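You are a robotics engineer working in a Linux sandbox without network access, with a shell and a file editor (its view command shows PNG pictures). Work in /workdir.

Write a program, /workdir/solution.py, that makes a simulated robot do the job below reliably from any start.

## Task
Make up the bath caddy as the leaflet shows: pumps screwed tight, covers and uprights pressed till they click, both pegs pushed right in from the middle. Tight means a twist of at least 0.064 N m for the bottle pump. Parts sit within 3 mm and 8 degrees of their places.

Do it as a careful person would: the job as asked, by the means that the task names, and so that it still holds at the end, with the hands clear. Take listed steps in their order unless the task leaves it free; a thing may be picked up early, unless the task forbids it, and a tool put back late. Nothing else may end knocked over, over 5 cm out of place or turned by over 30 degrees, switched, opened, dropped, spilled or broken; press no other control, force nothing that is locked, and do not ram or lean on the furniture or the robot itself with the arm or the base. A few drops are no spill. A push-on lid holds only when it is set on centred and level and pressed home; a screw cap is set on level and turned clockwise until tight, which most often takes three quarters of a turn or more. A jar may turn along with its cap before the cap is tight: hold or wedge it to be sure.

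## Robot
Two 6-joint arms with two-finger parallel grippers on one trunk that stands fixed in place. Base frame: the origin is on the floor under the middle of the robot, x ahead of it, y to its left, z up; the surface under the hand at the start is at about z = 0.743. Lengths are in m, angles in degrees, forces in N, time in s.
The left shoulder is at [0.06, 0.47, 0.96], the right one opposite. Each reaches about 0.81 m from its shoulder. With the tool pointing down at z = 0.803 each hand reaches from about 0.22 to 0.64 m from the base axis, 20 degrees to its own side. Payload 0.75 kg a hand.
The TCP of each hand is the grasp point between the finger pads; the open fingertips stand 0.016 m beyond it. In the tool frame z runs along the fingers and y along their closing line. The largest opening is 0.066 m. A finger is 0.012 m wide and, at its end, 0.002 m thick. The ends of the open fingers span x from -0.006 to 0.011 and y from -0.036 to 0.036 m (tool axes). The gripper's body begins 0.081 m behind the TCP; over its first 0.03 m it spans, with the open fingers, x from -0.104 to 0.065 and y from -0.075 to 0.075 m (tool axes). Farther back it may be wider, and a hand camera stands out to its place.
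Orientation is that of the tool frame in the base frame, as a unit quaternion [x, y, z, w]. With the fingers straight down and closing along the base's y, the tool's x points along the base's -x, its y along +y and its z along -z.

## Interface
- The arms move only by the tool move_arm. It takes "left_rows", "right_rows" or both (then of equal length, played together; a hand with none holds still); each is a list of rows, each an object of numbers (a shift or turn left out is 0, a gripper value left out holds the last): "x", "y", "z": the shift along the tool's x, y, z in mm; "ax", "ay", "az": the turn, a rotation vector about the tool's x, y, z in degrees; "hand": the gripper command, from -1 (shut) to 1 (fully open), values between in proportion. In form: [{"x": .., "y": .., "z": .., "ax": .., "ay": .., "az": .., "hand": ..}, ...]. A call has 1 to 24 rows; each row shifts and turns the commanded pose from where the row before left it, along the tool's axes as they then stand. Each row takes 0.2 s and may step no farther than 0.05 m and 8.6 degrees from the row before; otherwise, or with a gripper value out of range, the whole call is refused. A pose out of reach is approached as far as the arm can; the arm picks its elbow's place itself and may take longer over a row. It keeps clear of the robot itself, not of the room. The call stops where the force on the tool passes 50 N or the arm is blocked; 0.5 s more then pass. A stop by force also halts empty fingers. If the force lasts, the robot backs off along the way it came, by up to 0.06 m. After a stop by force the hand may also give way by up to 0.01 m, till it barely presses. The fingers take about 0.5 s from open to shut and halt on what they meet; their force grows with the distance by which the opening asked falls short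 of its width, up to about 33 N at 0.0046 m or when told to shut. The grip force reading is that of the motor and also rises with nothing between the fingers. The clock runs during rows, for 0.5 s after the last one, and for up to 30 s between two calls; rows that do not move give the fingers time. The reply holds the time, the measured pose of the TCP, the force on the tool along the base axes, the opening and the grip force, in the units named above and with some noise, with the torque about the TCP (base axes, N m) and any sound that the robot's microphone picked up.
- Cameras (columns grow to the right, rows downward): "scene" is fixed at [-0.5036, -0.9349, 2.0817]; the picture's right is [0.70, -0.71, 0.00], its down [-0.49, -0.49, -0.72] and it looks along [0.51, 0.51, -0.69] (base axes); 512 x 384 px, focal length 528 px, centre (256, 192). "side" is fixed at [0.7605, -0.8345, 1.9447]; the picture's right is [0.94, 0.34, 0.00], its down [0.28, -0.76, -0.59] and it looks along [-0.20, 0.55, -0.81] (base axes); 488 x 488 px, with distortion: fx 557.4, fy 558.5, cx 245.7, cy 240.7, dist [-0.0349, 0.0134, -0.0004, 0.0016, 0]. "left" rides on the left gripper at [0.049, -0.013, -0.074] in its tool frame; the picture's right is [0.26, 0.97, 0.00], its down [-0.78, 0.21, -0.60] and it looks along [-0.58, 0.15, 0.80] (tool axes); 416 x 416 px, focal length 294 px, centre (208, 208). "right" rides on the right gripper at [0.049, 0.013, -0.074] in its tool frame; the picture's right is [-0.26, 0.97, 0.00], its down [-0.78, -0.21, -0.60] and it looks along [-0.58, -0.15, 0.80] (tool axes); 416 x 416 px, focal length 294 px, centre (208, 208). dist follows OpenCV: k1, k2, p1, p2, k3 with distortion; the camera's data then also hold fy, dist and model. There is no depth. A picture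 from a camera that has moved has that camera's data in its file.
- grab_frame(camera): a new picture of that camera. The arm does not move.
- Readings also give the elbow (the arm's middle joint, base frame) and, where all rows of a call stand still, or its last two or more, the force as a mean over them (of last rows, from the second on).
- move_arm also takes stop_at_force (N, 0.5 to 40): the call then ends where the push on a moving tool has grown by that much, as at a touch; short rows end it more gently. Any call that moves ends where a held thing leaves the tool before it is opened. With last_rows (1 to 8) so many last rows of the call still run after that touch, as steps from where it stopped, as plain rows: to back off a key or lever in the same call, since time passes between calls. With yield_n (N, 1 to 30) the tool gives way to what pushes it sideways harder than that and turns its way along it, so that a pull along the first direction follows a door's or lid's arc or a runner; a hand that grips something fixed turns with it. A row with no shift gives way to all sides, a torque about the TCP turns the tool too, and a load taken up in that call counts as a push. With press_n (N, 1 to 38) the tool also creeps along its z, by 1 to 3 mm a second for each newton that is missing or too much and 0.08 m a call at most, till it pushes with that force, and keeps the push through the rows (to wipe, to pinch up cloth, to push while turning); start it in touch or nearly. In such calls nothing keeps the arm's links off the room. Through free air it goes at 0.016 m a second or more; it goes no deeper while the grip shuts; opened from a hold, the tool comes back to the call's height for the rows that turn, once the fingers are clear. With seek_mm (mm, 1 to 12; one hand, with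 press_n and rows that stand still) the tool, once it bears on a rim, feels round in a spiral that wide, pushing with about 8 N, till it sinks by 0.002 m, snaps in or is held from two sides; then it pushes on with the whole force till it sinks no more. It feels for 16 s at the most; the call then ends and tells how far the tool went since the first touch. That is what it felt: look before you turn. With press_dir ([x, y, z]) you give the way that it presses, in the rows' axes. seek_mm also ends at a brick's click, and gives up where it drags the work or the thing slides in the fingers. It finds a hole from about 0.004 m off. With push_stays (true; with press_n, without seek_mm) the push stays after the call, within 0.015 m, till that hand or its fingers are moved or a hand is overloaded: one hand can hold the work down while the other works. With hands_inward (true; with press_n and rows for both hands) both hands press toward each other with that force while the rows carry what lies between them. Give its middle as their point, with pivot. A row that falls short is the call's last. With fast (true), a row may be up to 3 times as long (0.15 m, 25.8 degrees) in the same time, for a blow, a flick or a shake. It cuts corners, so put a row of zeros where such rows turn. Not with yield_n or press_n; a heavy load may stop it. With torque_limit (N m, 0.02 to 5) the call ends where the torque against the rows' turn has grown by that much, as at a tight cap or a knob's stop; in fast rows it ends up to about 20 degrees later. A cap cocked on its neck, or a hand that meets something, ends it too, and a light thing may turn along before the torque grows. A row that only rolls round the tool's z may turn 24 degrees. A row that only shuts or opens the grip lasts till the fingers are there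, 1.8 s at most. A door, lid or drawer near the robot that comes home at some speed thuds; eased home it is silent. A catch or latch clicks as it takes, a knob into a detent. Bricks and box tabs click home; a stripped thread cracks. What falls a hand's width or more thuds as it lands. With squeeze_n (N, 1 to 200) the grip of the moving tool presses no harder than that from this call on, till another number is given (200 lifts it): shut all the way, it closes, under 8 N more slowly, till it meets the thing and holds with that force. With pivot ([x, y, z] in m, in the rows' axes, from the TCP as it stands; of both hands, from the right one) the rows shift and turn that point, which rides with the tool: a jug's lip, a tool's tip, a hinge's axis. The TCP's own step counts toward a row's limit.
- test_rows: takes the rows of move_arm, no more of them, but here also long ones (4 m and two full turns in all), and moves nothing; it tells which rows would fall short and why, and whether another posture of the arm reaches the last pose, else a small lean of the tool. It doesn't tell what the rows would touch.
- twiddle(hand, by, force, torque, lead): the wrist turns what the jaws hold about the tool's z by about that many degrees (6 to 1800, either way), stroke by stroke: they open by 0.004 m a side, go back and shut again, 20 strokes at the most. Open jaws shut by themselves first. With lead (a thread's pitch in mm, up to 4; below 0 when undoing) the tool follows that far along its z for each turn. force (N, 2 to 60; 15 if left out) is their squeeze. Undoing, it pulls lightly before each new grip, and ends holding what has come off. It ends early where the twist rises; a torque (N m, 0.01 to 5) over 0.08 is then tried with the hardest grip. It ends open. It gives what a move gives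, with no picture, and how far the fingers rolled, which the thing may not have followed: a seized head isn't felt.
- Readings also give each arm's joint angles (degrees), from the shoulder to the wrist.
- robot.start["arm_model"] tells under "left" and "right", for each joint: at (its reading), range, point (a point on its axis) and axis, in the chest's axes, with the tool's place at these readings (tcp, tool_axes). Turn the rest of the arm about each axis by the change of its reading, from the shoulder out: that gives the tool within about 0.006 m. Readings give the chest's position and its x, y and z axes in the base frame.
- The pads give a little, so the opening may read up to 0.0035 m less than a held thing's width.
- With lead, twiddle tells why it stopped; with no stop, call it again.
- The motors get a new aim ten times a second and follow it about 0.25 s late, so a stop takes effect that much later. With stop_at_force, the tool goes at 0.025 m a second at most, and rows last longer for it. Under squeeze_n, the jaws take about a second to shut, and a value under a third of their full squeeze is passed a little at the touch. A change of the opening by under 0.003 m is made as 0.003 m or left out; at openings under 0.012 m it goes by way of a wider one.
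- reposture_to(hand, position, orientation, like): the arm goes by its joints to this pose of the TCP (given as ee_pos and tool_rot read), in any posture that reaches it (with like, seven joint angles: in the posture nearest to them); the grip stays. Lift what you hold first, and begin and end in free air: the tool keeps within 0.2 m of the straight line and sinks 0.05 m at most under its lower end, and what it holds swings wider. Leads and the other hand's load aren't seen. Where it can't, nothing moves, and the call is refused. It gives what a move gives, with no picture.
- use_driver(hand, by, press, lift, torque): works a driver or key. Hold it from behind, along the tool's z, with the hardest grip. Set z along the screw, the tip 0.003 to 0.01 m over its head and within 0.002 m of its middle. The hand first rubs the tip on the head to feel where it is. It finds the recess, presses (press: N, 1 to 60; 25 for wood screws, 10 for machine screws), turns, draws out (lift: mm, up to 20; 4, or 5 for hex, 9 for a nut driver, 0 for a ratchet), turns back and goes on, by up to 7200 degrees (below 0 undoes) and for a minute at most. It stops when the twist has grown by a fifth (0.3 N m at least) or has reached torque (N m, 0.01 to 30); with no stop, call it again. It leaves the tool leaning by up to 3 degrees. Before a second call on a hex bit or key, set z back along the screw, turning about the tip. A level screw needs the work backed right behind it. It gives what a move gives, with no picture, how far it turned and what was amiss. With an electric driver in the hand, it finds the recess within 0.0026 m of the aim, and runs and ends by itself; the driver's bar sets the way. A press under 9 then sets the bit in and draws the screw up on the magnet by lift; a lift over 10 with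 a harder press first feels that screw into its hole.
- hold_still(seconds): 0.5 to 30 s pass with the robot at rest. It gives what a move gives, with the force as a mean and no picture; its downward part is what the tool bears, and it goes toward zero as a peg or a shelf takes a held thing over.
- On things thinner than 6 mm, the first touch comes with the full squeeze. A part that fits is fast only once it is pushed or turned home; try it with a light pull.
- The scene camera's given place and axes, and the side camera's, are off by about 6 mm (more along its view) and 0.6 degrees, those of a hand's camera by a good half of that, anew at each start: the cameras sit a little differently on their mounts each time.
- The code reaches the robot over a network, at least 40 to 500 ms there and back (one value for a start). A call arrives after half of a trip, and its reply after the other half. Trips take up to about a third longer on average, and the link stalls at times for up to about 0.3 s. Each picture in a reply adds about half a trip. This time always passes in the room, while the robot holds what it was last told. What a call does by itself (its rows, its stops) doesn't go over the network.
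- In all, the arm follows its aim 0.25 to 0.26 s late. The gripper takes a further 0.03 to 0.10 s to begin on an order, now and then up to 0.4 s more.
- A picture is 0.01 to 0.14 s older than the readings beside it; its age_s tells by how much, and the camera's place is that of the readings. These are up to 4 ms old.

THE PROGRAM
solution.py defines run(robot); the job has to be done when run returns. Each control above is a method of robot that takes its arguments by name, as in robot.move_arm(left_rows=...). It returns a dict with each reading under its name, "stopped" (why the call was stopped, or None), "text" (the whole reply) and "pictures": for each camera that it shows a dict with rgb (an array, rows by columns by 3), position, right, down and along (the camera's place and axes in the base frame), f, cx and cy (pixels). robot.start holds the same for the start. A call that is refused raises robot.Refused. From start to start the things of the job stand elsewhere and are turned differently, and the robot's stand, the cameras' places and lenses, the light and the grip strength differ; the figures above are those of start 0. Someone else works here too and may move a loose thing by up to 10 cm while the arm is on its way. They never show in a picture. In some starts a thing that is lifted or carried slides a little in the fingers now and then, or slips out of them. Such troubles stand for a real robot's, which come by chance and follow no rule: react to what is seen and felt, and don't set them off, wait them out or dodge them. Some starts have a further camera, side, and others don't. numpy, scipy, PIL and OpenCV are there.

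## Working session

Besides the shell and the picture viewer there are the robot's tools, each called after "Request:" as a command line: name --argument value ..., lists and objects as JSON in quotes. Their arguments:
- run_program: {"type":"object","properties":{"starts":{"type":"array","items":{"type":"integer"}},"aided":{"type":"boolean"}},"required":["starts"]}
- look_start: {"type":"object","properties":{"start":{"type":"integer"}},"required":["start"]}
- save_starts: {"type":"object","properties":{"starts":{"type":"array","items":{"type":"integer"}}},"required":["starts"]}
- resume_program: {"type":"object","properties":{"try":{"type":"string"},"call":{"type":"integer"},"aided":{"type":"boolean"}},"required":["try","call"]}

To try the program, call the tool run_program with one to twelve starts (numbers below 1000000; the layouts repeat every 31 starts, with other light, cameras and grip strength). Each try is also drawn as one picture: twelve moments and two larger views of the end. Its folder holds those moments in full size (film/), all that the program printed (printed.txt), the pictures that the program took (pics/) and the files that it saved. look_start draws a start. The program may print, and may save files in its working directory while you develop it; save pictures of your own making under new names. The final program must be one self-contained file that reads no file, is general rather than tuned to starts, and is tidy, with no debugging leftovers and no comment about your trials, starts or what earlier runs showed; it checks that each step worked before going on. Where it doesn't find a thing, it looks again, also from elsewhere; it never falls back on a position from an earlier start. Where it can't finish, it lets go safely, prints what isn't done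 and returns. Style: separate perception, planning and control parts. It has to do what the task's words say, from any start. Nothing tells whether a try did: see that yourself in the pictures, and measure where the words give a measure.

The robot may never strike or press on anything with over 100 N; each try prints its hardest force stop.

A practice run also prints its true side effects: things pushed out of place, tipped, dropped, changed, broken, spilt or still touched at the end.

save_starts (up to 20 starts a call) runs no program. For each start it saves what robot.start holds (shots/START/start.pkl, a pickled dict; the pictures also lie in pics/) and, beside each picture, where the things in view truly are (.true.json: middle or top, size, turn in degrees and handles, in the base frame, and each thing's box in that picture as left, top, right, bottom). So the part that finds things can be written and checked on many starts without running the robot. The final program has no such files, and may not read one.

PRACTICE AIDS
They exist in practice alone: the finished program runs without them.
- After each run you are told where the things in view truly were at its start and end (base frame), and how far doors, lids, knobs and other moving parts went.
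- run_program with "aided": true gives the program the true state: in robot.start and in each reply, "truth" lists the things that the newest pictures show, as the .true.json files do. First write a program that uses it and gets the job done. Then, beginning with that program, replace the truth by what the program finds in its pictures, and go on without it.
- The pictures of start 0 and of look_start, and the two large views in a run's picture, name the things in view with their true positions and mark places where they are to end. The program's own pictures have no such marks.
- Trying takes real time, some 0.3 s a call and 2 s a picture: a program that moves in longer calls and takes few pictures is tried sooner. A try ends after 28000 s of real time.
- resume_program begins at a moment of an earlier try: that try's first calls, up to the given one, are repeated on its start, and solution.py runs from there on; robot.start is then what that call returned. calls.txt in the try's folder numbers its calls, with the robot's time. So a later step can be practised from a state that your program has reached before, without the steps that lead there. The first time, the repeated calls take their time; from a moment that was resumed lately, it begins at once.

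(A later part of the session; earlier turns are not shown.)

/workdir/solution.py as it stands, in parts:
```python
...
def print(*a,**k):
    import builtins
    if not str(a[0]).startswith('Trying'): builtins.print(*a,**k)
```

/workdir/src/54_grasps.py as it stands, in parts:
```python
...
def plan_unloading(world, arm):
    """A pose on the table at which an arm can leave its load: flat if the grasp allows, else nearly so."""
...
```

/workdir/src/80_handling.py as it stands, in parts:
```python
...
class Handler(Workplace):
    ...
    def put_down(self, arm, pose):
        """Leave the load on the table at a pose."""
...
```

Request:
run_program --starts '[2,3,4,6,7,8]'

```text
start 2: the program ran to its end; ended at 1950 s after 860 calls; force stops 0; side effects: none; picture: runs/038_start2/film.png
truly, at the start (base frame, m): caddy base middle [0.463, -0.024, 0.755], turned -89.0 degrees; blue refill bottle middle [0.438, 0.351, 0.787], turned -12.0 degrees; pink refill bottle middle [0.61, 0.007, 0.787], turned 49.0 degrees; green refill bottle middle [0.658, 0.463, 0.787], turned 75.0 degrees; yellow refill bottle middle [0.676, 0.24, 0.787], turned 98.0 degrees; orange wrapped soap middle [0.483, -0.269, 0.772], turned -130.0 degrees; black wrapped soap middle [0.306, -0.013, 0.772], turned 29.0 degrees; wooden bath token middle [0.573, -0.387, 0.78], turned -91.0 degrees; caddy handle middle [0.295, -0.201, 0.747], turned 90.0 degrees; locking peg middle [0.393, -0.38, 0.749], turned -135.0 degrees; locking peg middle [0.511, -0.484, 0.749], turned -46.0 degrees; bottle pump middle [0.542, 0.301, 0.754], turned 176.0 degrees; clear pump cover middle [0.348, 0.08, 0.761], turned -92.0 degrees; bottle pump middle [0.461, 0.296, 0.796],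 turned 160.0 degrees; clear pump cover middle [0.374, 0.23, 0.761], turned -117.0 degrees; bottle pump middle [0.488, 0.229, 0.798], turned -91.0 degrees
truly, at the end (base frame, m): caddy base middle [0.395, -0.139, 0.755], turned -109.0 degrees; blue refill bottle middle [0.454, -0.091, 0.793], turned 71.0 degrees; pink refill bottle middle [0.411, -0.214, 0.793], turned 71.0 degrees; green refill bottle middle [0.378, -0.065, 0.793], turned -20.0 degrees; yellow refill bottle middle [0.336, -0.188, 0.793], turned 70.0 degrees; orange wrapped soap middle [0.433, -0.152, 0.778], turned -109.0 degrees; black wrapped soap middle [0.357, -0.127, 0.778], turned 71.0 degrees; wooden bath token middle [0.395, -0.139, 0.783], turned -109.0 degrees; caddy handle middle [0.332, -0.458, 0.747], turned 96.0 degrees; locking peg middle [0.393, -0.38, 0.749], turned -135.0 degrees; locking peg middle [0.511, -0.484, 0.749], turned -46.0 degrees; bottle pump middle [0.378, -0.065, 0.814], turned 150.0 degrees; clear pump cover middle [0.454, -0.091, 0.845], turned 100.0 degrees; bottle pump middle [0.336, -0.188, 0.814], turned -167.0 degrees; clear pump cover middle [0.411, -0.214, 0.845], turned 75.0 degrees; bottle pump middle [0.454, -0.091, 0.814], turned 51.0 degrees
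Traceback (most recent call last):
  File "solution.py", line 2938, in run
    job.make_up_caddy(); checkpoint(job,'end'); job.persist(4,job.withdraw)
    ~~~~~~~~~~~~~~~~~^^
  File "solution.py", line 2853, in make_up_caddy
    self.persist(TRIES, self.complete, place)
    ~~~~~~~~~~~~^^^^^^^^^^^^^^^^^^^^^^^^^^^^^
  File "solution.py", line 2695, in persist
    self.tidy_up()
    ~~~~~~~~~~~~^^
  File "solution.py", line 2713, in tidy_up
    world.doubts.append(thing.middle)
                        ^^^^^
NameError: name 'thing' is not defined. Did you mean: 'Thing'?

done 13 of 20; troubles 4 cpu 146

start 3: the program ran to its end; ended at 1898 s after 946 calls; force stops 0; side effects: none; picture: runs/038_start3/film.png
truly, at the start (base frame, m): caddy base middle [0.47, -0.002, 0.745], turned -92.0 degrees; blue refill bottle middle [0.624, 0.004, 0.776], turned -99.0 degrees; pink refill bottle middle [0.398, 0.195, 0.776], turned 121.0 degrees; green refill bottle middle [0.627, 0.256, 0.776], turned -16.0 degrees; yellow refill bottle middle [0.733, 0.279, 0.776], turned -25.0 degrees; orange wrapped soap middle [0.349, -0.041, 0.762], turned -75.0 degrees; black wrapped soap middle [0.58, -0.147, 0.762], turned 166.0 degrees; wooden bath token middle [0.584, -0.374, 0.77], turned -96.0 degrees; caddy handle middle [0.315, -0.249, 0.737], turned -92.0 degrees; locking peg middle [0.421, -0.311, 0.74], turned -63.0 degrees; locking peg middle [0.429, -0.395, 0.74], turned 100.0 degrees; bottle pump middle [0.539, 0.477, 0.751], turned 74.0 degrees; clear pump cover middle [0.335, 0.116, 0.751], turned -176.0 degrees; bottle pump middle [0.49, 0.32, 0.745], turned 139.0 degrees; clear pump cover middle [0.449, 0.256, 0.757], turned -96.0 degrees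; bottle pump middle [0.507, 0.243, 0.751], turned 123.0 degrees
truly, at the end (base frame, m): caddy base middle [0.48, -0.07, 0.745], turned 79.0 degrees; blue refill bottle middle [0.431, -0.125, 0.782], turned 77.0 degrees; pink refill bottle middle [0.455, -0.001, 0.782], turned -101.0 degrees; green refill bottle middle [0.506, -0.139, 0.782], turned 77.0 degrees; yellow refill bottle middle [0.53, -0.017, 0.782], turned -101.0 degrees; orange wrapped soap middle [0.442, -0.063, 0.768], turned -101.0 degrees; black wrapped soap middle [0.518, -0.077, 0.768], turned -101.0 degrees; wooden bath token middle [0.48, -0.071, 0.773], turned -101.0 degrees; caddy handle middle [0.285, -0.249, 0.737], turned -78.0 degrees; locking peg middle [0.421, -0.311, 0.74], turned -63.0 degrees; locking peg middle [0.429, -0.395, 0.74], turned 100.0 degrees; bottle pump middle [0.431, -0.125, 0.802], turned -116.0 degrees; clear pump cover middle [0.335, 0.116, 0.751], turned -176.0 degrees; bottle pump middle [0.506, -0.139, 0.802], turned -31.0 degrees; clear pump cover middle [0.449, 0.256, 0.757], turned -96.0 degrees; bottle pump middle [0.53, -0.017, 0.809], turned 67.0 degrees
done 10 of 20; troubles 13 cpu 208

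start 4: the program ran to its end; ended at 2680 s after 1238 calls; force stops 0; side effects: none; picture: runs/038_start4/film.png
truly, at the start (base frame, m): caddy base middle [0.522, -0.032, 0.75], turned -96.0 degrees; blue refill bottle middle [0.337, 0.388, 0.781], turned -159.0 degrees; pink refill bottle middle [0.357, -0.012, 0.781], turned -26.0 degrees; green refill bottle middle [0.583, 0.168, 0.781], turned -66.0 degrees; yellow refill bottle middle [0.657, 0.331, 0.781], turned 33.0 degrees; orange wrapped soap middle [0.391, -0.09, 0.767], turned 71.0 degrees; black wrapped soap middle [0.741, -0.429, 0.767], turned -121.0 degrees; wooden bath token middle [0.579, -0.395, 0.775], turned -90.0 degrees; caddy handle middle [0.323, -0.276, 0.742], turned -103.0 degrees; locking peg middle [0.486, -0.326, 0.745], turned -27.0 degrees; locking peg middle [0.438, -0.42, 0.745], turned 59.0 degrees; bottle pump middle [0.522, 0.367, 0.751], turned -11.0 degrees; clear pump cover middle [0.315, 0.114, 0.756], turned -106.0 degrees; bottle pump middle [0.48, 0.286, 0.793], turned -90.0 degrees; clear pump cover middle [0.296, 0.216, 0.756], turned -103.0 degrees; bottle pump middle [0.48, 0.219, 0.793], turned -90.0 degrees
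truly, at the end (base frame, m): caddy base middle [0.371, -0.199, 0.75], turned -97.0 degrees; blue refill bottle middle [0.418, -0.141, 0.787], turned 172.0 degrees; pink refill bottle middle [0.401, -0.268, 0.787], turned -7.0 degrees; green refill bottle middle [0.34, -0.132, 0.787], turned -98.0 degrees; yellow refill bottle middle [0.324, -0.257, 0.787], turned 173.0 degrees; orange wrapped soap middle [0.409, -0.204, 0.773], turned 83.0 degrees; black wrapped soap middle [0.332, -0.195, 0.773], turned 83.0 degrees; wooden bath token middle [0.371, -0.2, 0.778], turned -97.0 degrees; caddy handle middle [0.371, -0.199, 0.9], turned -97.0 degrees; locking peg middle [0.359, -0.305, 0.915], turned -96.0 degrees; locking peg middle [0.385, -0.094, 0.915], turned 83.0 degrees; bottle pump middle [0.324, -0.257, 0.809], turned 121.0 degrees; clear pump cover middle [0.418, -0.141, 0.839], turned -36.0 degrees; bottle pump middle [0.418, -0.141, 0.809], turned 148.0 degrees; clear pump cover middle [0.401, -0.268, 0.839], turned -35.0 degrees; bottle pump middle [0.34, -0.132, 0.809], turned -47.0 degrees
done 20 of 20; troubles 1 cpu 206

start 6: the program ran to its end; ended at 447 s after 228 calls; force stops 0; side effects: none; picture: runs/038_start6/film.png
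truly, at the start (base frame, m): caddy base middle [0.579, -0.076, 0.762], turned -88.0 degrees; blue refill bottle middle [0.458, -0.069, 0.79], turned 87.0 degrees; pink refill bottle middle [0.446, 0.4, 0.79], turned -167.0 degrees; green refill bottle middle [0.759, 0.206, 0.79], turned -59.0 degrees; yellow refill bottle middle [0.631, 0.286, 0.79], turned 113.0 degrees; orange wrapped soap middle [0.41, -0.198, 0.777], turned -28.0 degrees; black wrapped soap middle [0.724, -0.12, 0.777], turned 171.0 degrees; wooden bath token middle [0.69, -0.412, 0.785], turned -87.0 degrees; caddy handle middle [0.48, -0.395, 0.755], turned -108.0 degrees; locking peg middle [0.58, -0.496, 0.757], turned -107.0 degrees; locking peg middle [0.607, -0.31, 0.757], turned -15.0 degrees; bottle pump middle [0.634, 0.406, 0.761], turned -6.0 degrees; clear pump cover middle [0.461, 0.087, 0.767], turned -62.0 degrees; bottle pump middle [0.518, 0.284, 0.761], turned 172.0 degrees; clear pump cover middle [0.431, 0.181, 0.767], turned 10.0 degrees; bottle pump middle [0.543, 0.211, 0.801], turned -24.0 degrees
truly, at the end (base frame, m): caddy base middle [0.399, -0.002, 0.762], turned -88.0 degrees; blue refill bottle middle [0.438, -0.278, 0.79], turned -84.0 degrees; pink refill bottle middle [0.446, 0.4, 0.79], turned -167.0 degrees; green refill bottle middle [0.759, 0.206, 0.79], turned -59.0 degrees; yellow refill bottle middle [0.631, 0.286, 0.79], turned 113.0 degrees; orange wrapped soap middle [0.41, -0.198, 0.777], turned -28.0 degrees; black wrapped soap middle [0.62, -0.144, 0.777], turned -102.0 degrees; wooden bath token middle [0.398, -0.002, 0.787], turned -88.0 degrees; caddy handle middle [0.48, -0.395, 0.755], turned -108.0 degrees; locking peg middle [0.58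, -0.496, 0.757], turned -107.0 degrees; locking peg middle [0.607, -0.31, 0.757], turned -15.0 degrees; bottle pump middle [0.634, 0.406, 0.761], turned -6.0 degrees; clear pump cover middle [0.391, 0.322, 0.767], turned 163.0 degrees; bottle pump middle [0.518, 0.284, 0.761], turned 172.0 degrees; clear pump cover middle [0.431, 0.181, 0.767], turned 10.0 degrees; bottle pump middle [0.543, 0.211, 0.801], turned -24.0 degrees
Traceback (most recent call last):
  File "solution.py", line 2938, in run
    job.make_up_caddy(); checkpoint(job,'end'); job.persist(4,job.withdraw)
    ~~~~~~~~~~~~~~~~~^^
  File "solution.py", line 2853, in make_up_caddy
    self.persist(TRIES, self.complete, place)
    ~~~~~~~~~~~~^^^^^^^^^^^^^^^^^^^^^^^^^^^^^
  File "solution.py", line 2695, in persist
    self.tidy_up()
    ~~~~~~~~~~~~^^
  File "solution.py", line 2713, in tidy_up
    world.doubts.append(thing.middle)
                        ^^^^^
NameError: name 'thing' is not defined. Did you mean: 'Thing'?

done 1 of 20; troubles 2 cpu 81

start 7: the program ran to its end; ended at 2820 s after 1284 calls; force stops 0; side effects: none; picture: runs/038_start7/film.png
truly, at the start (base frame, m): caddy base middle [0.452, 0.004, 0.754], turned -85.0 degrees; blue refill bottle middle [0.585, 0.382, 0.785], turned 136.0 degrees; pink refill bottle middle [0.644, 0.248, 0.785], turned -27.0 degrees; green refill bottle middle [0.597, 0.101, 0.785], turned -130.0 degrees; yellow refill bottle middle [0.784, 0.461, 0.785], turned -99.0 degrees; orange wrapped soap middle [0.435, -0.19, 0.771], turned 63.0 degrees; black wrapped soap middle [0.294, -0.043, 0.771], turned -154.0 degrees; wooden bath token middle [0.569, -0.338, 0.779], turned -92.0 degrees; caddy handle middle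 [0.312, -0.325, 0.746], turned 65.0 degrees; locking peg middle [0.44, -0.334, 0.749], turned 175.0 degrees; locking peg middle [0.512, -0.251, 0.749], turned -105.0 degrees; bottle pump middle [0.551, 0.493, 0.76], turned 48.0 degrees; clear pump cover middle [0.317, 0.143, 0.76], turned -129.0 degrees; bottle pump middle [0.492, 0.345, 0.797], turned -92.0 degrees; clear pump cover middle [0.367, 0.26, 0.766], turned -117.0 degrees; bottle pump middle [0.468, 0.265, 0.797], turned -119.0 degrees
truly, at the end (base frame, m): caddy base middle [0.422, -0.005, 0.754], turned -86.0 degrees; blue refill bottle middle [0.458, 0.061, 0.792], turned -86.0 degrees; pink refill bottle middle [0.465, -0.068, 0.792], turned -86.0 degrees; green refill bottle middle [0.38, 0.056, 0.792], turned -176.0 degrees; yellow refill bottle middle [0.387, -0.072, 0.792], turned -87.0 degrees; orange wrapped soap middle [0.461, -0.002, 0.777], turned -86.0 degrees; black wrapped soap middle [0.384, -0.008, 0.777], turned -86.0 degrees; wooden bath token middle [0.423, -0.005, 0.782], turned -86.0 degrees; caddy handle middle [0.422, -0.005, 0.904], turned -86.0 degrees; locking peg middle [0.416, 0.101, 0.919], turned 94.0 degrees; locking peg middle [0.429, -0.112, 0.919], turned -86.0 degrees; bottle pump middle [0.458, 0.061, 0.813], turned -72.0 degrees; clear pump cover middle [0.387, -0.072, 0.843], turned 167.0 degrees; bottle pump middle [0.38, 0.056, 0.813], turned 164.0 degrees; clear pump cover middle [0.458, 0.061, 0.843], turned -19.0 degrees; bottle pump middle [0.387, -0.072, 0.813], turned -31.0 degrees
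done 20 of 20; troubles 2 cpu 270

start 8: the program ran to its end; ended at 476 s after 247 calls; force stops 0; side effects: none; picture: runs/038_start8/film.png
truly, at the start (base frame, m): caddy base middle [0.497, 0.066, 0.745], turned -89.0 degrees; blue refill bottle middle [0.302, 0.364, 0.774], turned 72.0 degrees; pink refill bottle middle [0.661, 0.01, 0.774], turned 117.0 degrees; green refill bottle middle [0.601, 0.163, 0.774], turned -4.0 degrees; yellow refill bottle middle [0.765, 0.395, 0.774], turned -33.0 degrees; orange wrapped soap middle [0.746, -0.299, 0.761], turned -117.0 degrees; black wrapped soap middle [0.382, -0.043, 0.761], turned 10.0 degrees; wooden bath token middle [0.606, -0.283, 0.768], turned -89.0 degrees; caddy handle middle [0.349, -0.251, 0.738], turned -73.0 degrees; locking peg middle [0.471, -0.191, 0.74], turned -106.0 degrees; locking peg middle [0.458, -0.288, 0.74], turned -180.0 degrees; bottle pump middle [0.552, 0.435, 0.745], turned -50.0 degrees; clear pump cover middle [0.355, 0.193, 0.75], turned -60.0 degrees; bottle pump middle [0.579, 0.322, 0.75], turned -50.0 degrees; clear pump cover middle [0.354, 0.268, 0.75], turned 89.0 degrees; bottle pump middle [0.491, 0.325, 0.785], turned -89.0 degrees
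truly, at the end (base frame, m): caddy base middle [0.39, 0.005, 0.745], turned -99.0 degrees; blue refill bottle middle [0.302, 0.364, 0.774], turned 72.0 degrees; pink refill bottle middle [0.661, 0.01, 0.774], turned 117.0 degrees; green refill bottle middle [0.601, 0.163, 0.774], turned -4.0 degrees; yellow refill bottle middle [0.765, 0.395, 0.774], turned -33.0 degrees; orange wrapped soap middle [0.653, -0.413, 0.761], turned -47.0 degrees; black wrapped soap middle [0.354, 0.012, 0.766], turned 80.0 degrees; wooden bath token middle [0.391, 0.006, 0.771], turned -99.0 degrees; caddy handle middle [0.349, -0.251, 0.738], turned -73.0 degrees; locking peg middle [0.471, -0.191, 0.74], turned -106.0 degrees; locking peg middle [0.458, -0.288, 0.74], turned -180.0 degrees; bottle pump middle [0.552, 0.435, 0.745], turned -50.0 degrees; clear pump cover middle [0.355, 0.193, 0.75], turned -60.0 degrees; bottle pump middle [0.579, 0.322, 0.75], turned -50.0 degrees; clear pump cover middle [0.354, 0.268, 0.75], turned 89.0 degrees; bottle pump middle [0.491, 0.325, 0.785], turned -89.0 degrees
Traceback (most recent call last):
  File "solution.py", line 2938, in run
    job.make_up_caddy(); checkpoint(job,'end'); job.persist(4,job.withdraw)
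    ~~~~~~~~~~~~~~~~~^^
  File "solution.py", line 2853, in make_up_caddy
    self.persist(TRIES, self.complete, place)
    ~~~~~~~~~~~~^^^^^^^^^^^^^^^^^^^^^^^^^^^^^
  File "solution.py", line 2695, in persist
    self.tidy_up()
    ~~~~~~~~~~~~^^
  File "solution.py", line 2713, in tidy_up
    world.doubts.append(thing.middle)
                        ^^^^^
NameError: name 'thing' is not defined. Did you mean: 'Thing'?

done 2 of 20; troubles 2 cpu 92
```

```bash
cd /workdir; python -c "import pyflakes" 2>&1; which ruff pyflakes flake8 pylint; cat tools/mk.sh; cat tools/brief; for s in 2 3 4 6 7 8; do echo "== $s"; grep -n "TROUBLE\|PUSH\|pushed" runs/038_start$s/printed.txt | cut -c1-200 | head -24; done
```

```text
Traceback (most recent call last):
  File "<string>", line 1, in <module>
    import pyflakes
ModuleNotFoundError: No module named 'pyflakes'
#!/bin/bash
# usage: mk.sh files... -> solution.py
cd /workdir; python3 - "$@" <<'PY'
import sys
open('solution.py','w').write('\n\n'.join(open(f).read().strip('\n')+'\n' for f in sys.argv[1:]))
PY
python3 -m py_compile solution.py
#!/bin/bash
# brief RUN : only troubles with the MOVE and header before them
awk '/=====/{h=$0;hp=0;next} /MOVE/{m=$0;mp=0;next} /TROUBLE|>>|Trace|Error|stuck|Not done|not done/{ if ($0 ~ /torque grew|heard: snap/) next; if(!hp){print h;hp=1}; if(!mp&&m!=""){print m;mp=1}; print}' /workdir/runs/$1/log.txt | cut -c1-130 | head -${2:-40}
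== 2
== 3
== 4
== 6
== 7
== 8which: no ruff in (/usr/local/sbin:/usr/local/bin:/usr/sbin:/usr/bin:/sbin:/bin)
which: no pyflakes in (/usr/local/sbin:/usr/local/bin:/usr/sbin:/usr/bin:/sbin:/bin)
which: no flake8 in (/usr/local/sbin:/usr/local/bin:/usr/sbin:/usr/bin:/sbin:/bin)
which: no pylint in (/usr/local/sbin:/usr/local/bin:/usr/sbin:/usr/bin:/sbin:/bin)
```

```bash
cd /workdir; cat > tools/lint.py <<'E'
"""Undefined globals, unused top-level names and unknown attributes of self in a file."""
import sys, symtable, builtins, ast, re
f=sys.argv[1]; src=open(f).read(); top=symtable.symtable(src,f,'exec')
defined={s.get_name() for s in top.get_symbols() if s.is_assigned() or s.is_imported() or s.is_namespace()}
def walk(t):
    for s in t.get_symbols():
        if s.is_referenced() and s.is_global() and s.get_name() not in defined and not hasattr(builtins,s.get_name()):
            print("UNDEFINED",s.get_name(),"in",t.get_name(),t.get_lineno())
        if t.get_type()=='function' and s.is_local() and s.is_assigned() and not s.is_referenced() and not s.is_parameter() and not s.get_name().startswith('_') and len(sys.argv)>2:
            if not any(c.lookup(s.get_name()).is_free() for c in t.get_children() if s.get_name() in c.get_identifiers()): print("unused local",s.get_name(),"in",t.get_name())
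    for c in t.get_children(): walk(c)
walk(top)
if len(sys.argv)>2:
    for n in sorted(defined):
        if len(re.findall(r'\b'+n+r'\b',src))<2: print("unused",n)
    for node in ast.walk(ast.parse(src)):
        if isinstance(node,ast.FunctionDef) and not node.name.startswith('__') and len(re.findall(r'\b'+node.name+r'\b',src))<2: print("unused def",node.name)
E
echo 'python3 tools/lint.py solution.py' >> tools/mk.sh; python tools/lint.py solution.py all; for s in 2 3 4 6 7 8; do echo "== $s"; grep "TROUBLE\|PUSH\|pushed" runs/038_start$s/log.txt | cut -c1-170 | head -24; done
```

```text
unused local step in blend
unused local normal in __init__
unused local normal in _sample_edges
unused local other in _sample_edges
unused local ground in reference_colours
unused local points in best_views
unused local core in colour_support
unused local radius in streakiness
unused local near_top in seat
unused local height in plan_route
unused local fold in plan_route
unused local width in grasps
unused local ways in reachable
unused local total in reachable
unused local bound in best_of_each_grasp
unused local seconds in plan_move
unused local takes in plan_clearing
unused local lift in plan_unloading
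unused local half in stations_for_base
unused local to_base in stations_for_base
unused local size in insert
UNDEFINED thing in tidy_up 2703
unused local skewed in plan_filling
unused os
== 2
259 599s TROUBLE the blue bottle has slipped out of the fingers
339 779s TROUBLE the fingers have met something at the pink bottle
730 1664s TROUBLE things have moved at the cover
854 1934s TROUBLE the hand does not get there
== 3
487 996s TROUBLE the caddy is not where it was
526 1073s TROUBLE the caddy is not where it was
563 1137s TROUBLE the caddy is not where it was
678 1366s TROUBLE the caddy is not where it was
736 1485s TROUBLE things have moved at the pump
816 1640s TROUBLE the caddy is not where it was
855 1724s TROUBLE the caddy is not where it was
913 1835s TROUBLE things have moved at the pump
946 1898s TROUBLE the hand does not get there
946 1898s TROUBLE the hand does not get there
946 1898s TROUBLE the hand does not get there
946 1898s TROUBLE the hand does not get there
946 1898s TROUBLE the hand does not get there
== 4
723 1576s TROUBLE things have moved at the pump
1002 2145s PUSH upright right cost 1.76 tilt 8.12 at [658 -277.3 743.2] 118.2 to [675.4 -309.6 743.2] 118.2
1005 2164s pushed [2.7 1.6 5 0.6 -0.7 0.1]
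1006 2168s pushed [1.3 5.2 5.7 0.4 -0.7 0.5]
1024 2204s PUSH upright right cost 1.52 tilt 7.83 at [674.5 -309.4 743.2] 116.3 to [705.1 -272.5 743.2] 164.3
1027 2213s pushed [1.4 0.6 4.3 0.1 -0.3 0.2]
1029 2221s pushed [4.6 -5.5 7.9 -0 -0.6 -0.3]
== 6
175 350s TROUBLE the fingers have met something at the token
220 430s TROUBLE the black soap is askew in the fingers
== 7
131 292s PUSH upright right cost 5.36 tilt 14.7 at [605 -132.6 745.3] 117.2 to [568.5 -61.4 745.3] 117.2
137 332s pushed [2.1 1.7 7 0.2 -0.6 0.1]
138 338s pushed [5.5 -2 7.3 0.2 -0.4 -0.5]
156 370s PUSH upright right cost 1.28 tilt 11.1 at [584.3 -80.4 745.3] 121.2 to [620 -72.1 745.3] 85.2
160 393s pushed [-0.8 0.3 1.9 -0.1 0.1 0.1]
162 400s pushed [-0.4 2.1 4.7 0.4 -0.2 -0.2]
180 436s PUSH upright right cost 1.46 tilt 30.7 at [626.8 -66.1 745.3] 89.1 to [592.1 -54.2 745.3] 53.1
184 449s pushed [0.2 0.7 0.5 0.1 0.1 -0.2]
186 456s pushed [0.8 -0.5 1.3 0.1 -0.1 -0]
472 1077s TROUBLE things have moved at the pump
1084 2367s TROUBLE things have moved at the upright
1099 2401s PUSH upright right cost 1.28 tilt 25.0 at [685.4 -380.6 745.3] -70.3 to [648.8 -381.6 745.3] -106.3
1103 2414s pushed [5.5 0.2 17.9 -0 -1.5 0.1]
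1105 2422s pushed [1.3 0.5 3.4 0 -0.3 0.3]
== 8
144 289s TROUBLE the base has slipped out of the fingers
239 457s TROUBLE the orange soap is askew in the fingers
```

```bash
cd /workdir; tools/ed <<'E'
rep('90_','''            if arm.load:
                self.put_down(arm, plan_unloading(world, arm))
''','''            thing = arm.load
            if thing:
                self.put_down(arm, plan_unloading(world, arm))
''')
E
cat tools/lg; tools/lg 038_start3 440 600 | cut -c1-190 | head -70
```

```text
#!/bin/bash
# lg RUN from to [grep -E pattern]
awk -v a=$2 -v b=$3 '$1>=a && $1<=b' /workdir/runs/$1/log.txt | cut -d' ' -f1,3- | cut -c1-120 | grep -E "${4:-.}" | grep -v "stops so far: [0-9]*, the hardest at [0-9]* N$"
441 grip [0.1 -0.6 0.9 -0 0.1 0] 24.5
448 twist 0.14 [9 8.9 13.1] 0.00
449 stroke 319.5 319.5 False False [-0.1 -0.9 -0.2] 24.5
455 grip [-0.2 -0.2 -0.2 0 0.2 -0] 24.8
462 twist 0.13 [1.3 0.8 10.2] 0.00
463 stroke 319.7 639.2 False False [-1.6 -1.1 -1.7] 24.8
469 grip [2.3 1.5 4.2 0.4 -0.5 -0] 24.8
473 twist 0.55 [-10.3 -8.7 10.1] 0.00
474 stroke 158.9 798.1 True False [-0.1 2.1 3.6] 24.8
480 grip [-1 0.6 -1.3 0.1 0.1 0.1] 25.2
482    >> stopped in row 3 (right hand): the torque grew by the amount asked
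483 twist 0.02 [-11.2 -11.3 -1.7] 0.00
484 stroke 2.99 801.0 True True [-2.2 -0 -1.6] 25.2
487 caddy 0.24 313
487 TROUBLE the caddy is not where it was
506 caddy 0.74 269 [1.9 0.5 1.7 -0.3 0.1 0.1]
506 host [0.2 -0.1 -0]
509 grip [-0.2 0.1 0.5 0 0.1 -0.1] 25.2
511    >> stopped in row 3 (right hand): the torque grew by the amount asked
512 twist 0.04 [-9.6 -7.1 -3.3] 0.00
513 stroke 3.16 3.16 True False [-0.6 -0.1 1.5] 25.2
519 grip [-0.7 -0.7 2.7 0 0 0] 24.8
521    >> stopped in row 3 (right hand): the torque grew by the amount asked
522 twist 0.06 [-10.1 -11.1 -2.2] 0.00
523 stroke 4.24 7.40 True True [-2.7 -2.7 -0.7] 24.8
526 caddy 0.22 255
526 TROUBLE the caddy is not where it was
546 caddy 0.71 297 [1 0 1.2 -0.2 0.3 0]
546 host [0.3 -0.1 -0]
548 grip [-0.2 -0.4 -0.9 -0.1 -0 -0.1] 24.8
550    >> stopped in row 3 (right hand): the torque grew by the amount asked
551 twist 0.02 [-6.5 -6.2 -0.9] 0.00
552 stroke 2.67 2.67 True False [-0.6 -0.8 -1] 24.8
556 grip [-0.5 -0.1 0.2 0 0.3 0.1] 24.8
558    >> stopped in row 3 (right hand): the torque grew by the amount asked
559 twist 0.01 [-8 -7.9 -1.9] 0.00
560 stroke 4.74 7.41 True True [-1.5 -1.7 0.4] 24.8
563 caddy 0.44 278
563 TROUBLE the caddy is not where it was
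582 caddy 0.70 300 [1.4 0 0.9 -0.2 0.2 -0]
582 host [-0.2 0.1 0]
585 grip [0.5 0.7 -1.2 -0.1 0 0.1] 24.8
587    >> stopped in row 2 (right hand): the torque grew by the amount asked
588 twist 0.03 [-5.1 -6 -0.4] 0.00
589 stroke 2.30 2.30 True False [0 0.6 -1.3] 24.8
592 grip [-0.4 -0 -1 -0.4 0.2 0.2] 25.2
594    >> stopped in row 3 (right hand): the torque grew by the amount asked
595 twist 0.00 [-12.9 -11.1 0] -0.40
596 stroke 4.82 7.13 True True [-0.6 -0.3 -0.8] 24.8
599 caddy 0.72 286 [1.5 6.8 -0.2 -0.1 -0 -5.8]
599 host [-0 -0.1 0]
599 inspect 0.75 [1.5 0.2] [1.4 -0.4 -0.3]
599 ===== back right pump cpu 142 real 1033
600 MOVE pump left 56 final cost 1.60 2.41 at [528.7 183.7 785.8] tilt 29.5 q [-20 49 66 -32 68 -77]
```

```bash
cd /workdir; cat src/48_world.py
```

```text
# ======================================================================================================
# Perception: what is known of the scene
# ======================================================================================================

SURE = 0.48     # a thing that the pictures bear out less well than this is looked at again from close by


class World:
    """The table, the things on it, the kit's size and the arms' errors."""

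    def __init__(self, start):
        self.calibration = {
            hand: Calibration(hand, inverse(read_tool(hand, start)) @ read_camera(start["pictures"][hand]))
            for hand in HANDS}
        self.table, self.scale = 0.743, 1.0
        self.base = self.mat = None
        self.things, self.colours = [], {}
        self.doubts = []                # spots round which the scene may have changed
        self.failures = Counter()       # by kind, hand and grasp
        self.rng = np.random.default_rng(0)

    @property
    def fixtures(self):
        return [thing for thing in self.things if not thing.kind.pinches]

    @property
    def caddy(self):
        return [self.base] + [thing for thing in self.things if thing.place]

    @property
    def loose(self):
        return self.others(*self.fixtures, *self.caddy)

    def named(self, name):
        return [thing for thing in self.things if thing.kind.name == name]

    def others(self, *things):
        return [thing for thing in self.things if thing not in things]

    def lacking(self, kind):
        return COUNT.get(kind.name, 1) - len(self.named(kind.name))

    def spares(self, place):
        return [thing for thing in self.loose if thing.kind.name == place.part]

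    def occupant(self, place):
        return next((thing for thing in self.things if thing.place is place), None)

    def hosts(self, place):
        """The parts of the caddy, other than the base, that a place lies on."""
        return [thing for thing in self.caddy[1:] if thing.kind.name.endswith(place.host)
                and (place.part == "handle" or np.allclose(thing.place.position[:2], place.position[:2], atol=10))]

    def seat(self, place):
        """The pose of a part that is home in its place, given how its hosts truly stand."""
        pose, hosts = self.base.pose @ place.seat(self.scale), self.hosts(place)
        if not hosts:
            return pose
        near_top = 0.92 * hosts[0].shape.corners[:, 2].max() * UP
        drawn = np.array([carry(self.base.pose @ host.place.seat(self.scale), near_top) for host in hosts])
        true = np.array([carry(host.pose, near_top) for host in hosts])
        spin = turn("z", heading(true[-1] - true[0]) - heading(drawn[-1] - drawn[0]))
        return shift(*(true - drawn).mean(0)[:2]) @ pose @ spin

    def parts_before(self, thing):
        """The parts, in their seats, that the leaflet puts in before a thing."""
        places = itertools.takewhile(lambda place: place.part != thing.kind.name, itertools.chain(*LEAFLET))
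        return [Thing(KINDS[place.part], self.seat(place)) for place in places]

    def landing(self, place):
        return self.seat(place) @ shift(-place.short * MM * self.scale, 0, place.proud * MM * self.scale)

    def nearest_seat(self, place, pose, slack):
        """Of the poses that are short of a place's seat by up to the slack, the one nearest to a given pose."""
        seat = self.seat(place)
        return seat @ shift(*np.clip((inverse(seat) @ pose)[:3, 3], np.minimum(slack, 0), np.maximum(slack, 0)))

    def rescale(self, rise, factor):
        self.table += rise
        self.scale *= factor
        for kind in KINDS.values():
            kind.shape.resize(factor)
        for thing in self.things:
            thing.pose = shift(z=rise) @ thing.pose

    def ground(self, pitch):
        """Points all over the table, as far as it is known."""
        points = np.array([(x, y, self.table) for x in np.arange(0.24, 0.86, pitch) for y in np.arange(-0.66, 0.67, pitch)])
        return points[self.mat.distance(points) < 0] if self.mat else points

    @contextlib.contextmanager
    def supposing(self, added=(), gone=()):
        """For a while, have some things added to the scene and others gone."""
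        things, self.things = self.things, [*self.others(*gone), *added]
        try:
            yield
        finally:
            self.things = things

    def lose(self, thing):
        self.doubts.append(thing.middle)
        if thing is not self.base:
            self.things.remove(thing)

    def take_stock(self, views):
        """Calibrate the arms on the views of the whole table, and find everything in them."""
        refine_calibration(self, views)
        for hand in HANDS:
            self.colours[hand] = reference_colours([view for view in views if view.hand == hand], self.table)
        for view in views:
            view.label(*self.colours[view.hand])
        grid = ColourGrid(views, self.table, self.things)
        self.mat = find_mat(grid)
        self.things += find_leaflet(grid)
        self.find_lacking(views)
        refine_calibration(self, views)
        for thing in self.others(*self.named("leaflet")):
            if confirm(thing, views, self.others(thing)) < SURE:
                self.doubts.append(thing.middle)

    def find_lacking(self, views, area=WORK_AREA, floors=(0.0,), doubted=()):
        """Look in the views for whatever belongs to the kit and has no known place."""
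        grid = ColourGrid(views, self.table, self.things, area)
        for kind in filter(self.lacking, KINDS.values()):
            hints = [thing for thing in doubted if thing.kind is kind]
            self.things += detect(self, grid, kind, self.lacking(kind), self.things, floors, hints)
            if kind.name in ("handle", "upright"):
                grid = ColourGrid(views, self.table, self.things, area)

    def update(self, views, covered):
        """Bring up to date the part of the table whose points the views cover."""
        def within(thing, margin):
            return np.linalg.norm((covered - thing.middle)[:, :2], axis=1).min() < margin

        if within(self.base, 0.08) and not self.refit_caddy(best_views(self.base, views, 5)):
            self.find_caddy(views)
        doubted = [thing for thing in self.loose if within(thing, 0.03) and confirm(thing, views, self.others(thing)) < 0.55]
        self.things = self.others(*doubted)
        area = np.array([covered.min(0) - 0.15, covered.max(0) + 0.15])[:, :2]
        self.find_lacking(views, area, (0.0, self.base.shape.corners[:, 2].max()), doubted)

    def refit_caddy(self, views):
        """Fit the base and all that sits in it, as one body, to the views; returns whether they bear that out."""
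        caddy, pose = self.caddy, self.base.pose
        level = shift(*pose[:2, 3], self.table) @ turn("z", heading(pose[:, 0]))
        move_together(caddy, level @ inverse(pose))
        self.base.score = track(caddy, views, self.others(*caddy), leeway(3, 1, 0.2, 1.5), leeway(8, spin=3), 0.58)
        if self.base.score < 0.44:
            move_together(caddy, level @ inverse(self.base.pose))
        return self.base.score >= 0.44

    def align(self, view):
        """Move a view's camera by the little that makes it agree with the caddy."""
        caddy, before = self.caddy, self.base.pose
        fit_things(caddy, [view], self.others(*caddy), leeway(0.7, 0.7, 0.1, 0.2), (3, 2))
        back = before @ inverse(self.base.pose)
        move_together(caddy, back)
        view.place(back @ view.camera)

    def shows(self, views, place):
        """Whether the views take in enough of the caddy round a place."""
        spot = self.seat(place)[:2, 3]
        found = find_edges(views, self.caddy, self.things, 2)
        self.shown = sum(np.sum(np.linalg.norm(edges.linearised()[0][:, :2] - spot, axis=1) < 0.07) for edges in found) #DEV
        return sum(np.sum(np.linalg.norm(edges.linearised()[0][:, :2] - spot, axis=1) < 0.07) for edges in found) > 60

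    def refit_seated(self, thing, views):
        """Fit a seated part, with what is fastened on top of it, within the play that its seat leaves."""
        stack = [thing] + [part for part in self.caddy[1:] if part.place.host == "bottle" and thing in self.hosts(part.place)]
        play = leeway(0.3, tilt=1, spin=1) if thing.kind.name == "upright" else leeway(1, spin=2)
        fit_things(stack, views, self.others(*stack), play, (7, 4, 2), thing.pose)

    def find_caddy(self, views):
        """Look for the caddy anew by its outline on the mat."""
        base, caddy, others = self.base, self.caddy, self.others(*self.caddy)
        kind = replace(base.kind, colours=tuple({colour for thing in caddy for colour in thing.kind.colours}))
        proposals = propose(self, ColourGrid(views, self.table, others), kind, kind.rests[0], 0.0, others, 10)
        start, trials = base.pose, [(0.4, base.pose)]
        for _, proposal in proposals:
            pose = max(proposal.pose @ turn("z", [0, 180]), key=lambda pose: pose[:, 0] @ start[:, 0])
            move_together(caddy, pose @ inverse(base.pose))
            support = fit_things(caddy, best_views(base, views, 5), others, leeway(), (12, 9, 7, 5, 3, 2))
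            trials.append((support, base.pose))
        move_together(caddy, max(trials, key=lambda trial: trial[0])[1] @ inverse(base.pose))

    def note_changes(self, view):
        """Put in doubt the places of loose things where a view shows the bare mat."""
        for thing in self.loose:
            if np.mean(view.room_at(carry(thing.pose, thing.shape.core)) > 1) > 0.7:
                others = self.others(thing)
                if (colour_support(thing, [view], others)[1] > 0.6
                        and edge_support(find_edges([view], [thing], others, 3)) < 0.2):
                    self.doubts.append(thing.middle)
```

```bash
cd /workdir; export OMP_NUM_THREADS=1; cat exp/ov.py | head -40; python exp/ov.py 038_start3 487:all 487:raw 506:all 526:all 563:all 599:all && echo OK; tools/lg 038_start3 600 946 | cut -c1-150 | grep -v "host\|twist\|over\|>>" | head -90
```

```text
# ov.py RUN call[:a][:all|raw] ... [RUN2 ...] -> overlays
import sys
exec(open('/workdir/exp/dev.py').read())
ims=[]; Z=float(os.environ.get('Z',1.2))
for a in sys.argv[1:]:
    if 'start' in a: R=Run(a); continue
    p=a.split(':'); c=max(k for k in R.S if k<=int(p[0])); v=R.at(c,'after' if 'a' in p else 'before'); w=R.w
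    th=w.things if 'all' in p else [] if 'raw' in p else w.caddy+([R.load] if R.load else [])
    im=overlay(v,th,Z); cv2.putText(im,str(c),(5,20),0,.6,(255,255,0),2); ims.append(im)
sheet(ims,min(3,len(ims)) if len(ims)%4 else 4)
OK
600 MOVE pump left 56 final cost 1.60 2.41 at [528.7 183.7 785.8] tilt 29.5 q [-20 49 66 -32 68 -77]
606 sight pump 0.72 [1 1.3]
609 down [1 0.1 -0.1 0.1 -0.2 0.1] op 50.7 50.2
610 shut [-1.6 0.1 -1.9 0 0.4 -0.3] op 34.3 26.2
611 lift [1 -1.2 19.8 -0 -0.2 -0.1]
614 load 0.71 [-3.2 0 4.2 -0 -0.6 -0] op 25.2
616 load 0.78 [-1 -0.3 2.2 -0 0.2 -0] op 25.2
616 caddy 0.69 66 [-1.5 0 0.6 0.4 -0.3 0.1]
620 gate 67.5 [0.3 -0.3 57.4 -0 0.1 0.1]
623 gate 8.06 [1 -1.1 0.5 -0.2 0 0.2]
624 bottom [1.9 -3.2 0.2 -0.6 -0.5 -0]
628 caddy 0.68 203 [0.7 -2 -0.4 -0 -0.1 0.2]
628 inspect 0.89 [0.1 0.3] [0.2 -0.2 6.2]
634 caddy 0.82 269 [-0.2 -0.5 -0.3 0 -0 -0.1]
636 grip [-0.1 0.1 -1.3 -0.1 0 0] 25.2
644 stroke 319.7 319.7 False False [0 -0.8 -3.7] 25.2
649 grip [-0.2 -0.2 0.1 -0.1 0.2 -0.1] 24.8
657 stroke 319.8 639.5 False False [-0.3 -0.4 -2.7] 24.8
661 grip [0.2 -0.6 -0.2 -0.1 -0.1 0.1] 24.5
667 stroke 158.5 798.0 True False [-1.1 -1.9 -1] 24.5
671 grip [0.1 -0.1 -1.1 -0 -0.1 0.4] 24.5
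675 stroke 3.06 801.0 True True [0.3 -0.7 -1.4] 24.5
678 caddy 0.28 272
678 TROUBLE the caddy is not where it was
697 caddy 0.65 208 [-0 -0.1 -0.1 -0.3 0.2 -0.2]
699 grip [-0.5 0.5 -0.4 -0.2 0.1 0.1] 24.8
703 stroke 2.74 2.74 True False [-0.7 0.3 -0.3] 24.8
707 grip [-0.8 -0.4 -0.4 0 0.1 0.2] 25.2
711 stroke 4.99 7.73 True True [-0.9 -0.6 -0.7] 24.8
714 caddy 0.75 215 [-1.7 -7 -0.7 0 -0.2 -5.4]
714 inspect 0.84 [1.2 0.2] [0.6 0.7 0.5]
714 ===== front left pump cpu 162 real 1245
714 MOVE pump left 14 via cost 2.01 8.24 at [479.9 323.9 744.1] tilt 16.0 q [-22 34 106 23 30 84]
719 sight pump 0.86 [1.1 0.9]
722 down [0.2 -0.1 -0.9 -0 0.1 -0.1] op 30.9 31.2
723 shut [0.3 -0.9 -0.6 -0.4 0 0.4] op 25.5 26.2
724 lift [-1.5 1.3 19.2 0.3 0.4 0.3]
727 load 0.90 [-0.9 0 0.7 0 -0.4 -0.1] op 25.5
729 load 0.93 [-0 0 -0 -0 -0.3 0.1] op 25.5
730 put [1.3 -0.5 0.2 -0.1 0.2 -0.3]
733 MOVE pump left 8 final cost 0.88 2.89 at [540 540.1 744.4] tilt 31.0 q [22 53 72 -30 71 127]
736 sight pump 0.94 [9.6 1]
736 TROUBLE things have moved at the pump
736 MOVE pump left 8 final cost 1.59 3.60 at [530.5 540.7 745.1] tilt 30.1 q [22 51 76 -29 69 129]
738 sight pump 0.90 [0.8 0.1]
741 down [-1.8 -0.2 0 -0.2 0.1 0.1] op 50.7 50.2
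743 shut [-0.8 -0.5 -1.3 -0.2 0.2 0] op 25.2 26.2
744 lift [0.2 0.1 18.7 -0 0.2 -0.1]
747 load 0.89 [-1 0 1.5 -0.3 0.3 -0.5] op 25.2
750 load 0.84 [0 0 -0.2 0 0.1 0.1] op 25.2
750 caddy 0.69 157 [1.4 -2.4 1.3 0.1 0.1 0.1]
754 gate 67.5 [-0.4 -0 58.5 -0 -0.2 -0.3]
759 gate 8.06 [1.1 -1 0.4 -0.2 -0 0.4]
760 bottom [1.1 -1.4 0.3 -0.4 -0.2 0.1]
765 caddy 0.70 202 [-0.8 0.9 -0.1 -0.1 -0.2 -0.6]
765 inspect 0.89 [0.1 0.2] [0.1 -0.2 6.4]
770 caddy 0.66 274 [0 1.1 0.1 0.1 0.1 0.3]
775 grip [0.8 0.7 0.6 0.2 -0.2 -0.1] 24.8
783 stroke 319.6 319.6 False False [-0.3 0.4 -2.3] 24.8
786 grip [-0.7 0.4 1.5 0 0.1 -0] 24.5
794 stroke 319.7 639.2 False False [-1.3 0.6 -1.1] 24.5
798 grip [0.2 0 -0.4 0 -0.1 0.2] 25.2
804 stroke 149.8 789.0 True False [-1.2 -2.2 -1.1] 25.2
809 grip [1.1 1.4 0.9 0.2 -0.1 -0] 25.2
813 stroke 3.36 792.4 True True [1.1 0.6 0.6] 25.2
816 caddy 0.22 250
816 TROUBLE the caddy is not where it was
836 caddy 0.58 338 [0.3 -1 0.9 0.1 0.4 0.2]
839 grip [-0.5 0.4 0.5 -0.1 -0.1 0.1] 25.2
843 stroke 3.35 3.35 True False [-2 -1 0.6] 25.2
848 grip [0.1 -0.2 0.5 0 -0.2 -0.2] 25.2
852 stroke 6.40 9.75 True True [-0.2 -0.7 0.5] 25.2
855 caddy 0.38 346
855 TROUBLE the caddy is not where it was
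872 caddy 0.67 320 [0.4 -0.3 1.2 0.1 0.2 -0.3]
876 grip [0.8 0.2 1.4 -0 -0.1 0.1] 24.8
880 stroke 2.07 2.07 True False [0.5 -0.3 1.4] 24.8
883 grip [0.5 -0.4 1.4 -0.2 -0.1 -0.1] 24.8
887 stroke 4.84 6.91 True True [0.3 -0.5 1.3] 24.8
890 caddy 0.45 335 [7.1 3.4 1 -0.2 -0.1 -4.8]
890 inspect 0.80 [1.6 0.4] [-0.6 0.9 -0.7]
890 ===== front right pump cpu 203 real 1570
890 MOVE pump left 187 via cost 6.58 14.8 at [497 246.8 749.8] tilt 16.4 q [-31 37 98 17 33 -139]
895 sight pump 0.77 [1.2 0.7]
898 down [0.4 -0.3 -0 0 -0.2 -0.4] op 9.90 9.23
899 shut [1.5 0.3 -0.5 0 -0.2 0.2] op 3.10 4.23
900 lift [-6 -1 18.2 -0 0.4 0.1]
903 load 0.64 [-0.5 -0.1 0.6 -0 -3.6 -0.1] op 3.10
905 load 0.64 [-0.3 0.1 0.1 0 -1.5 0.1] op 3.10
906 put [0.5 -2.5 0.7 0.1 0 -0.3]
```

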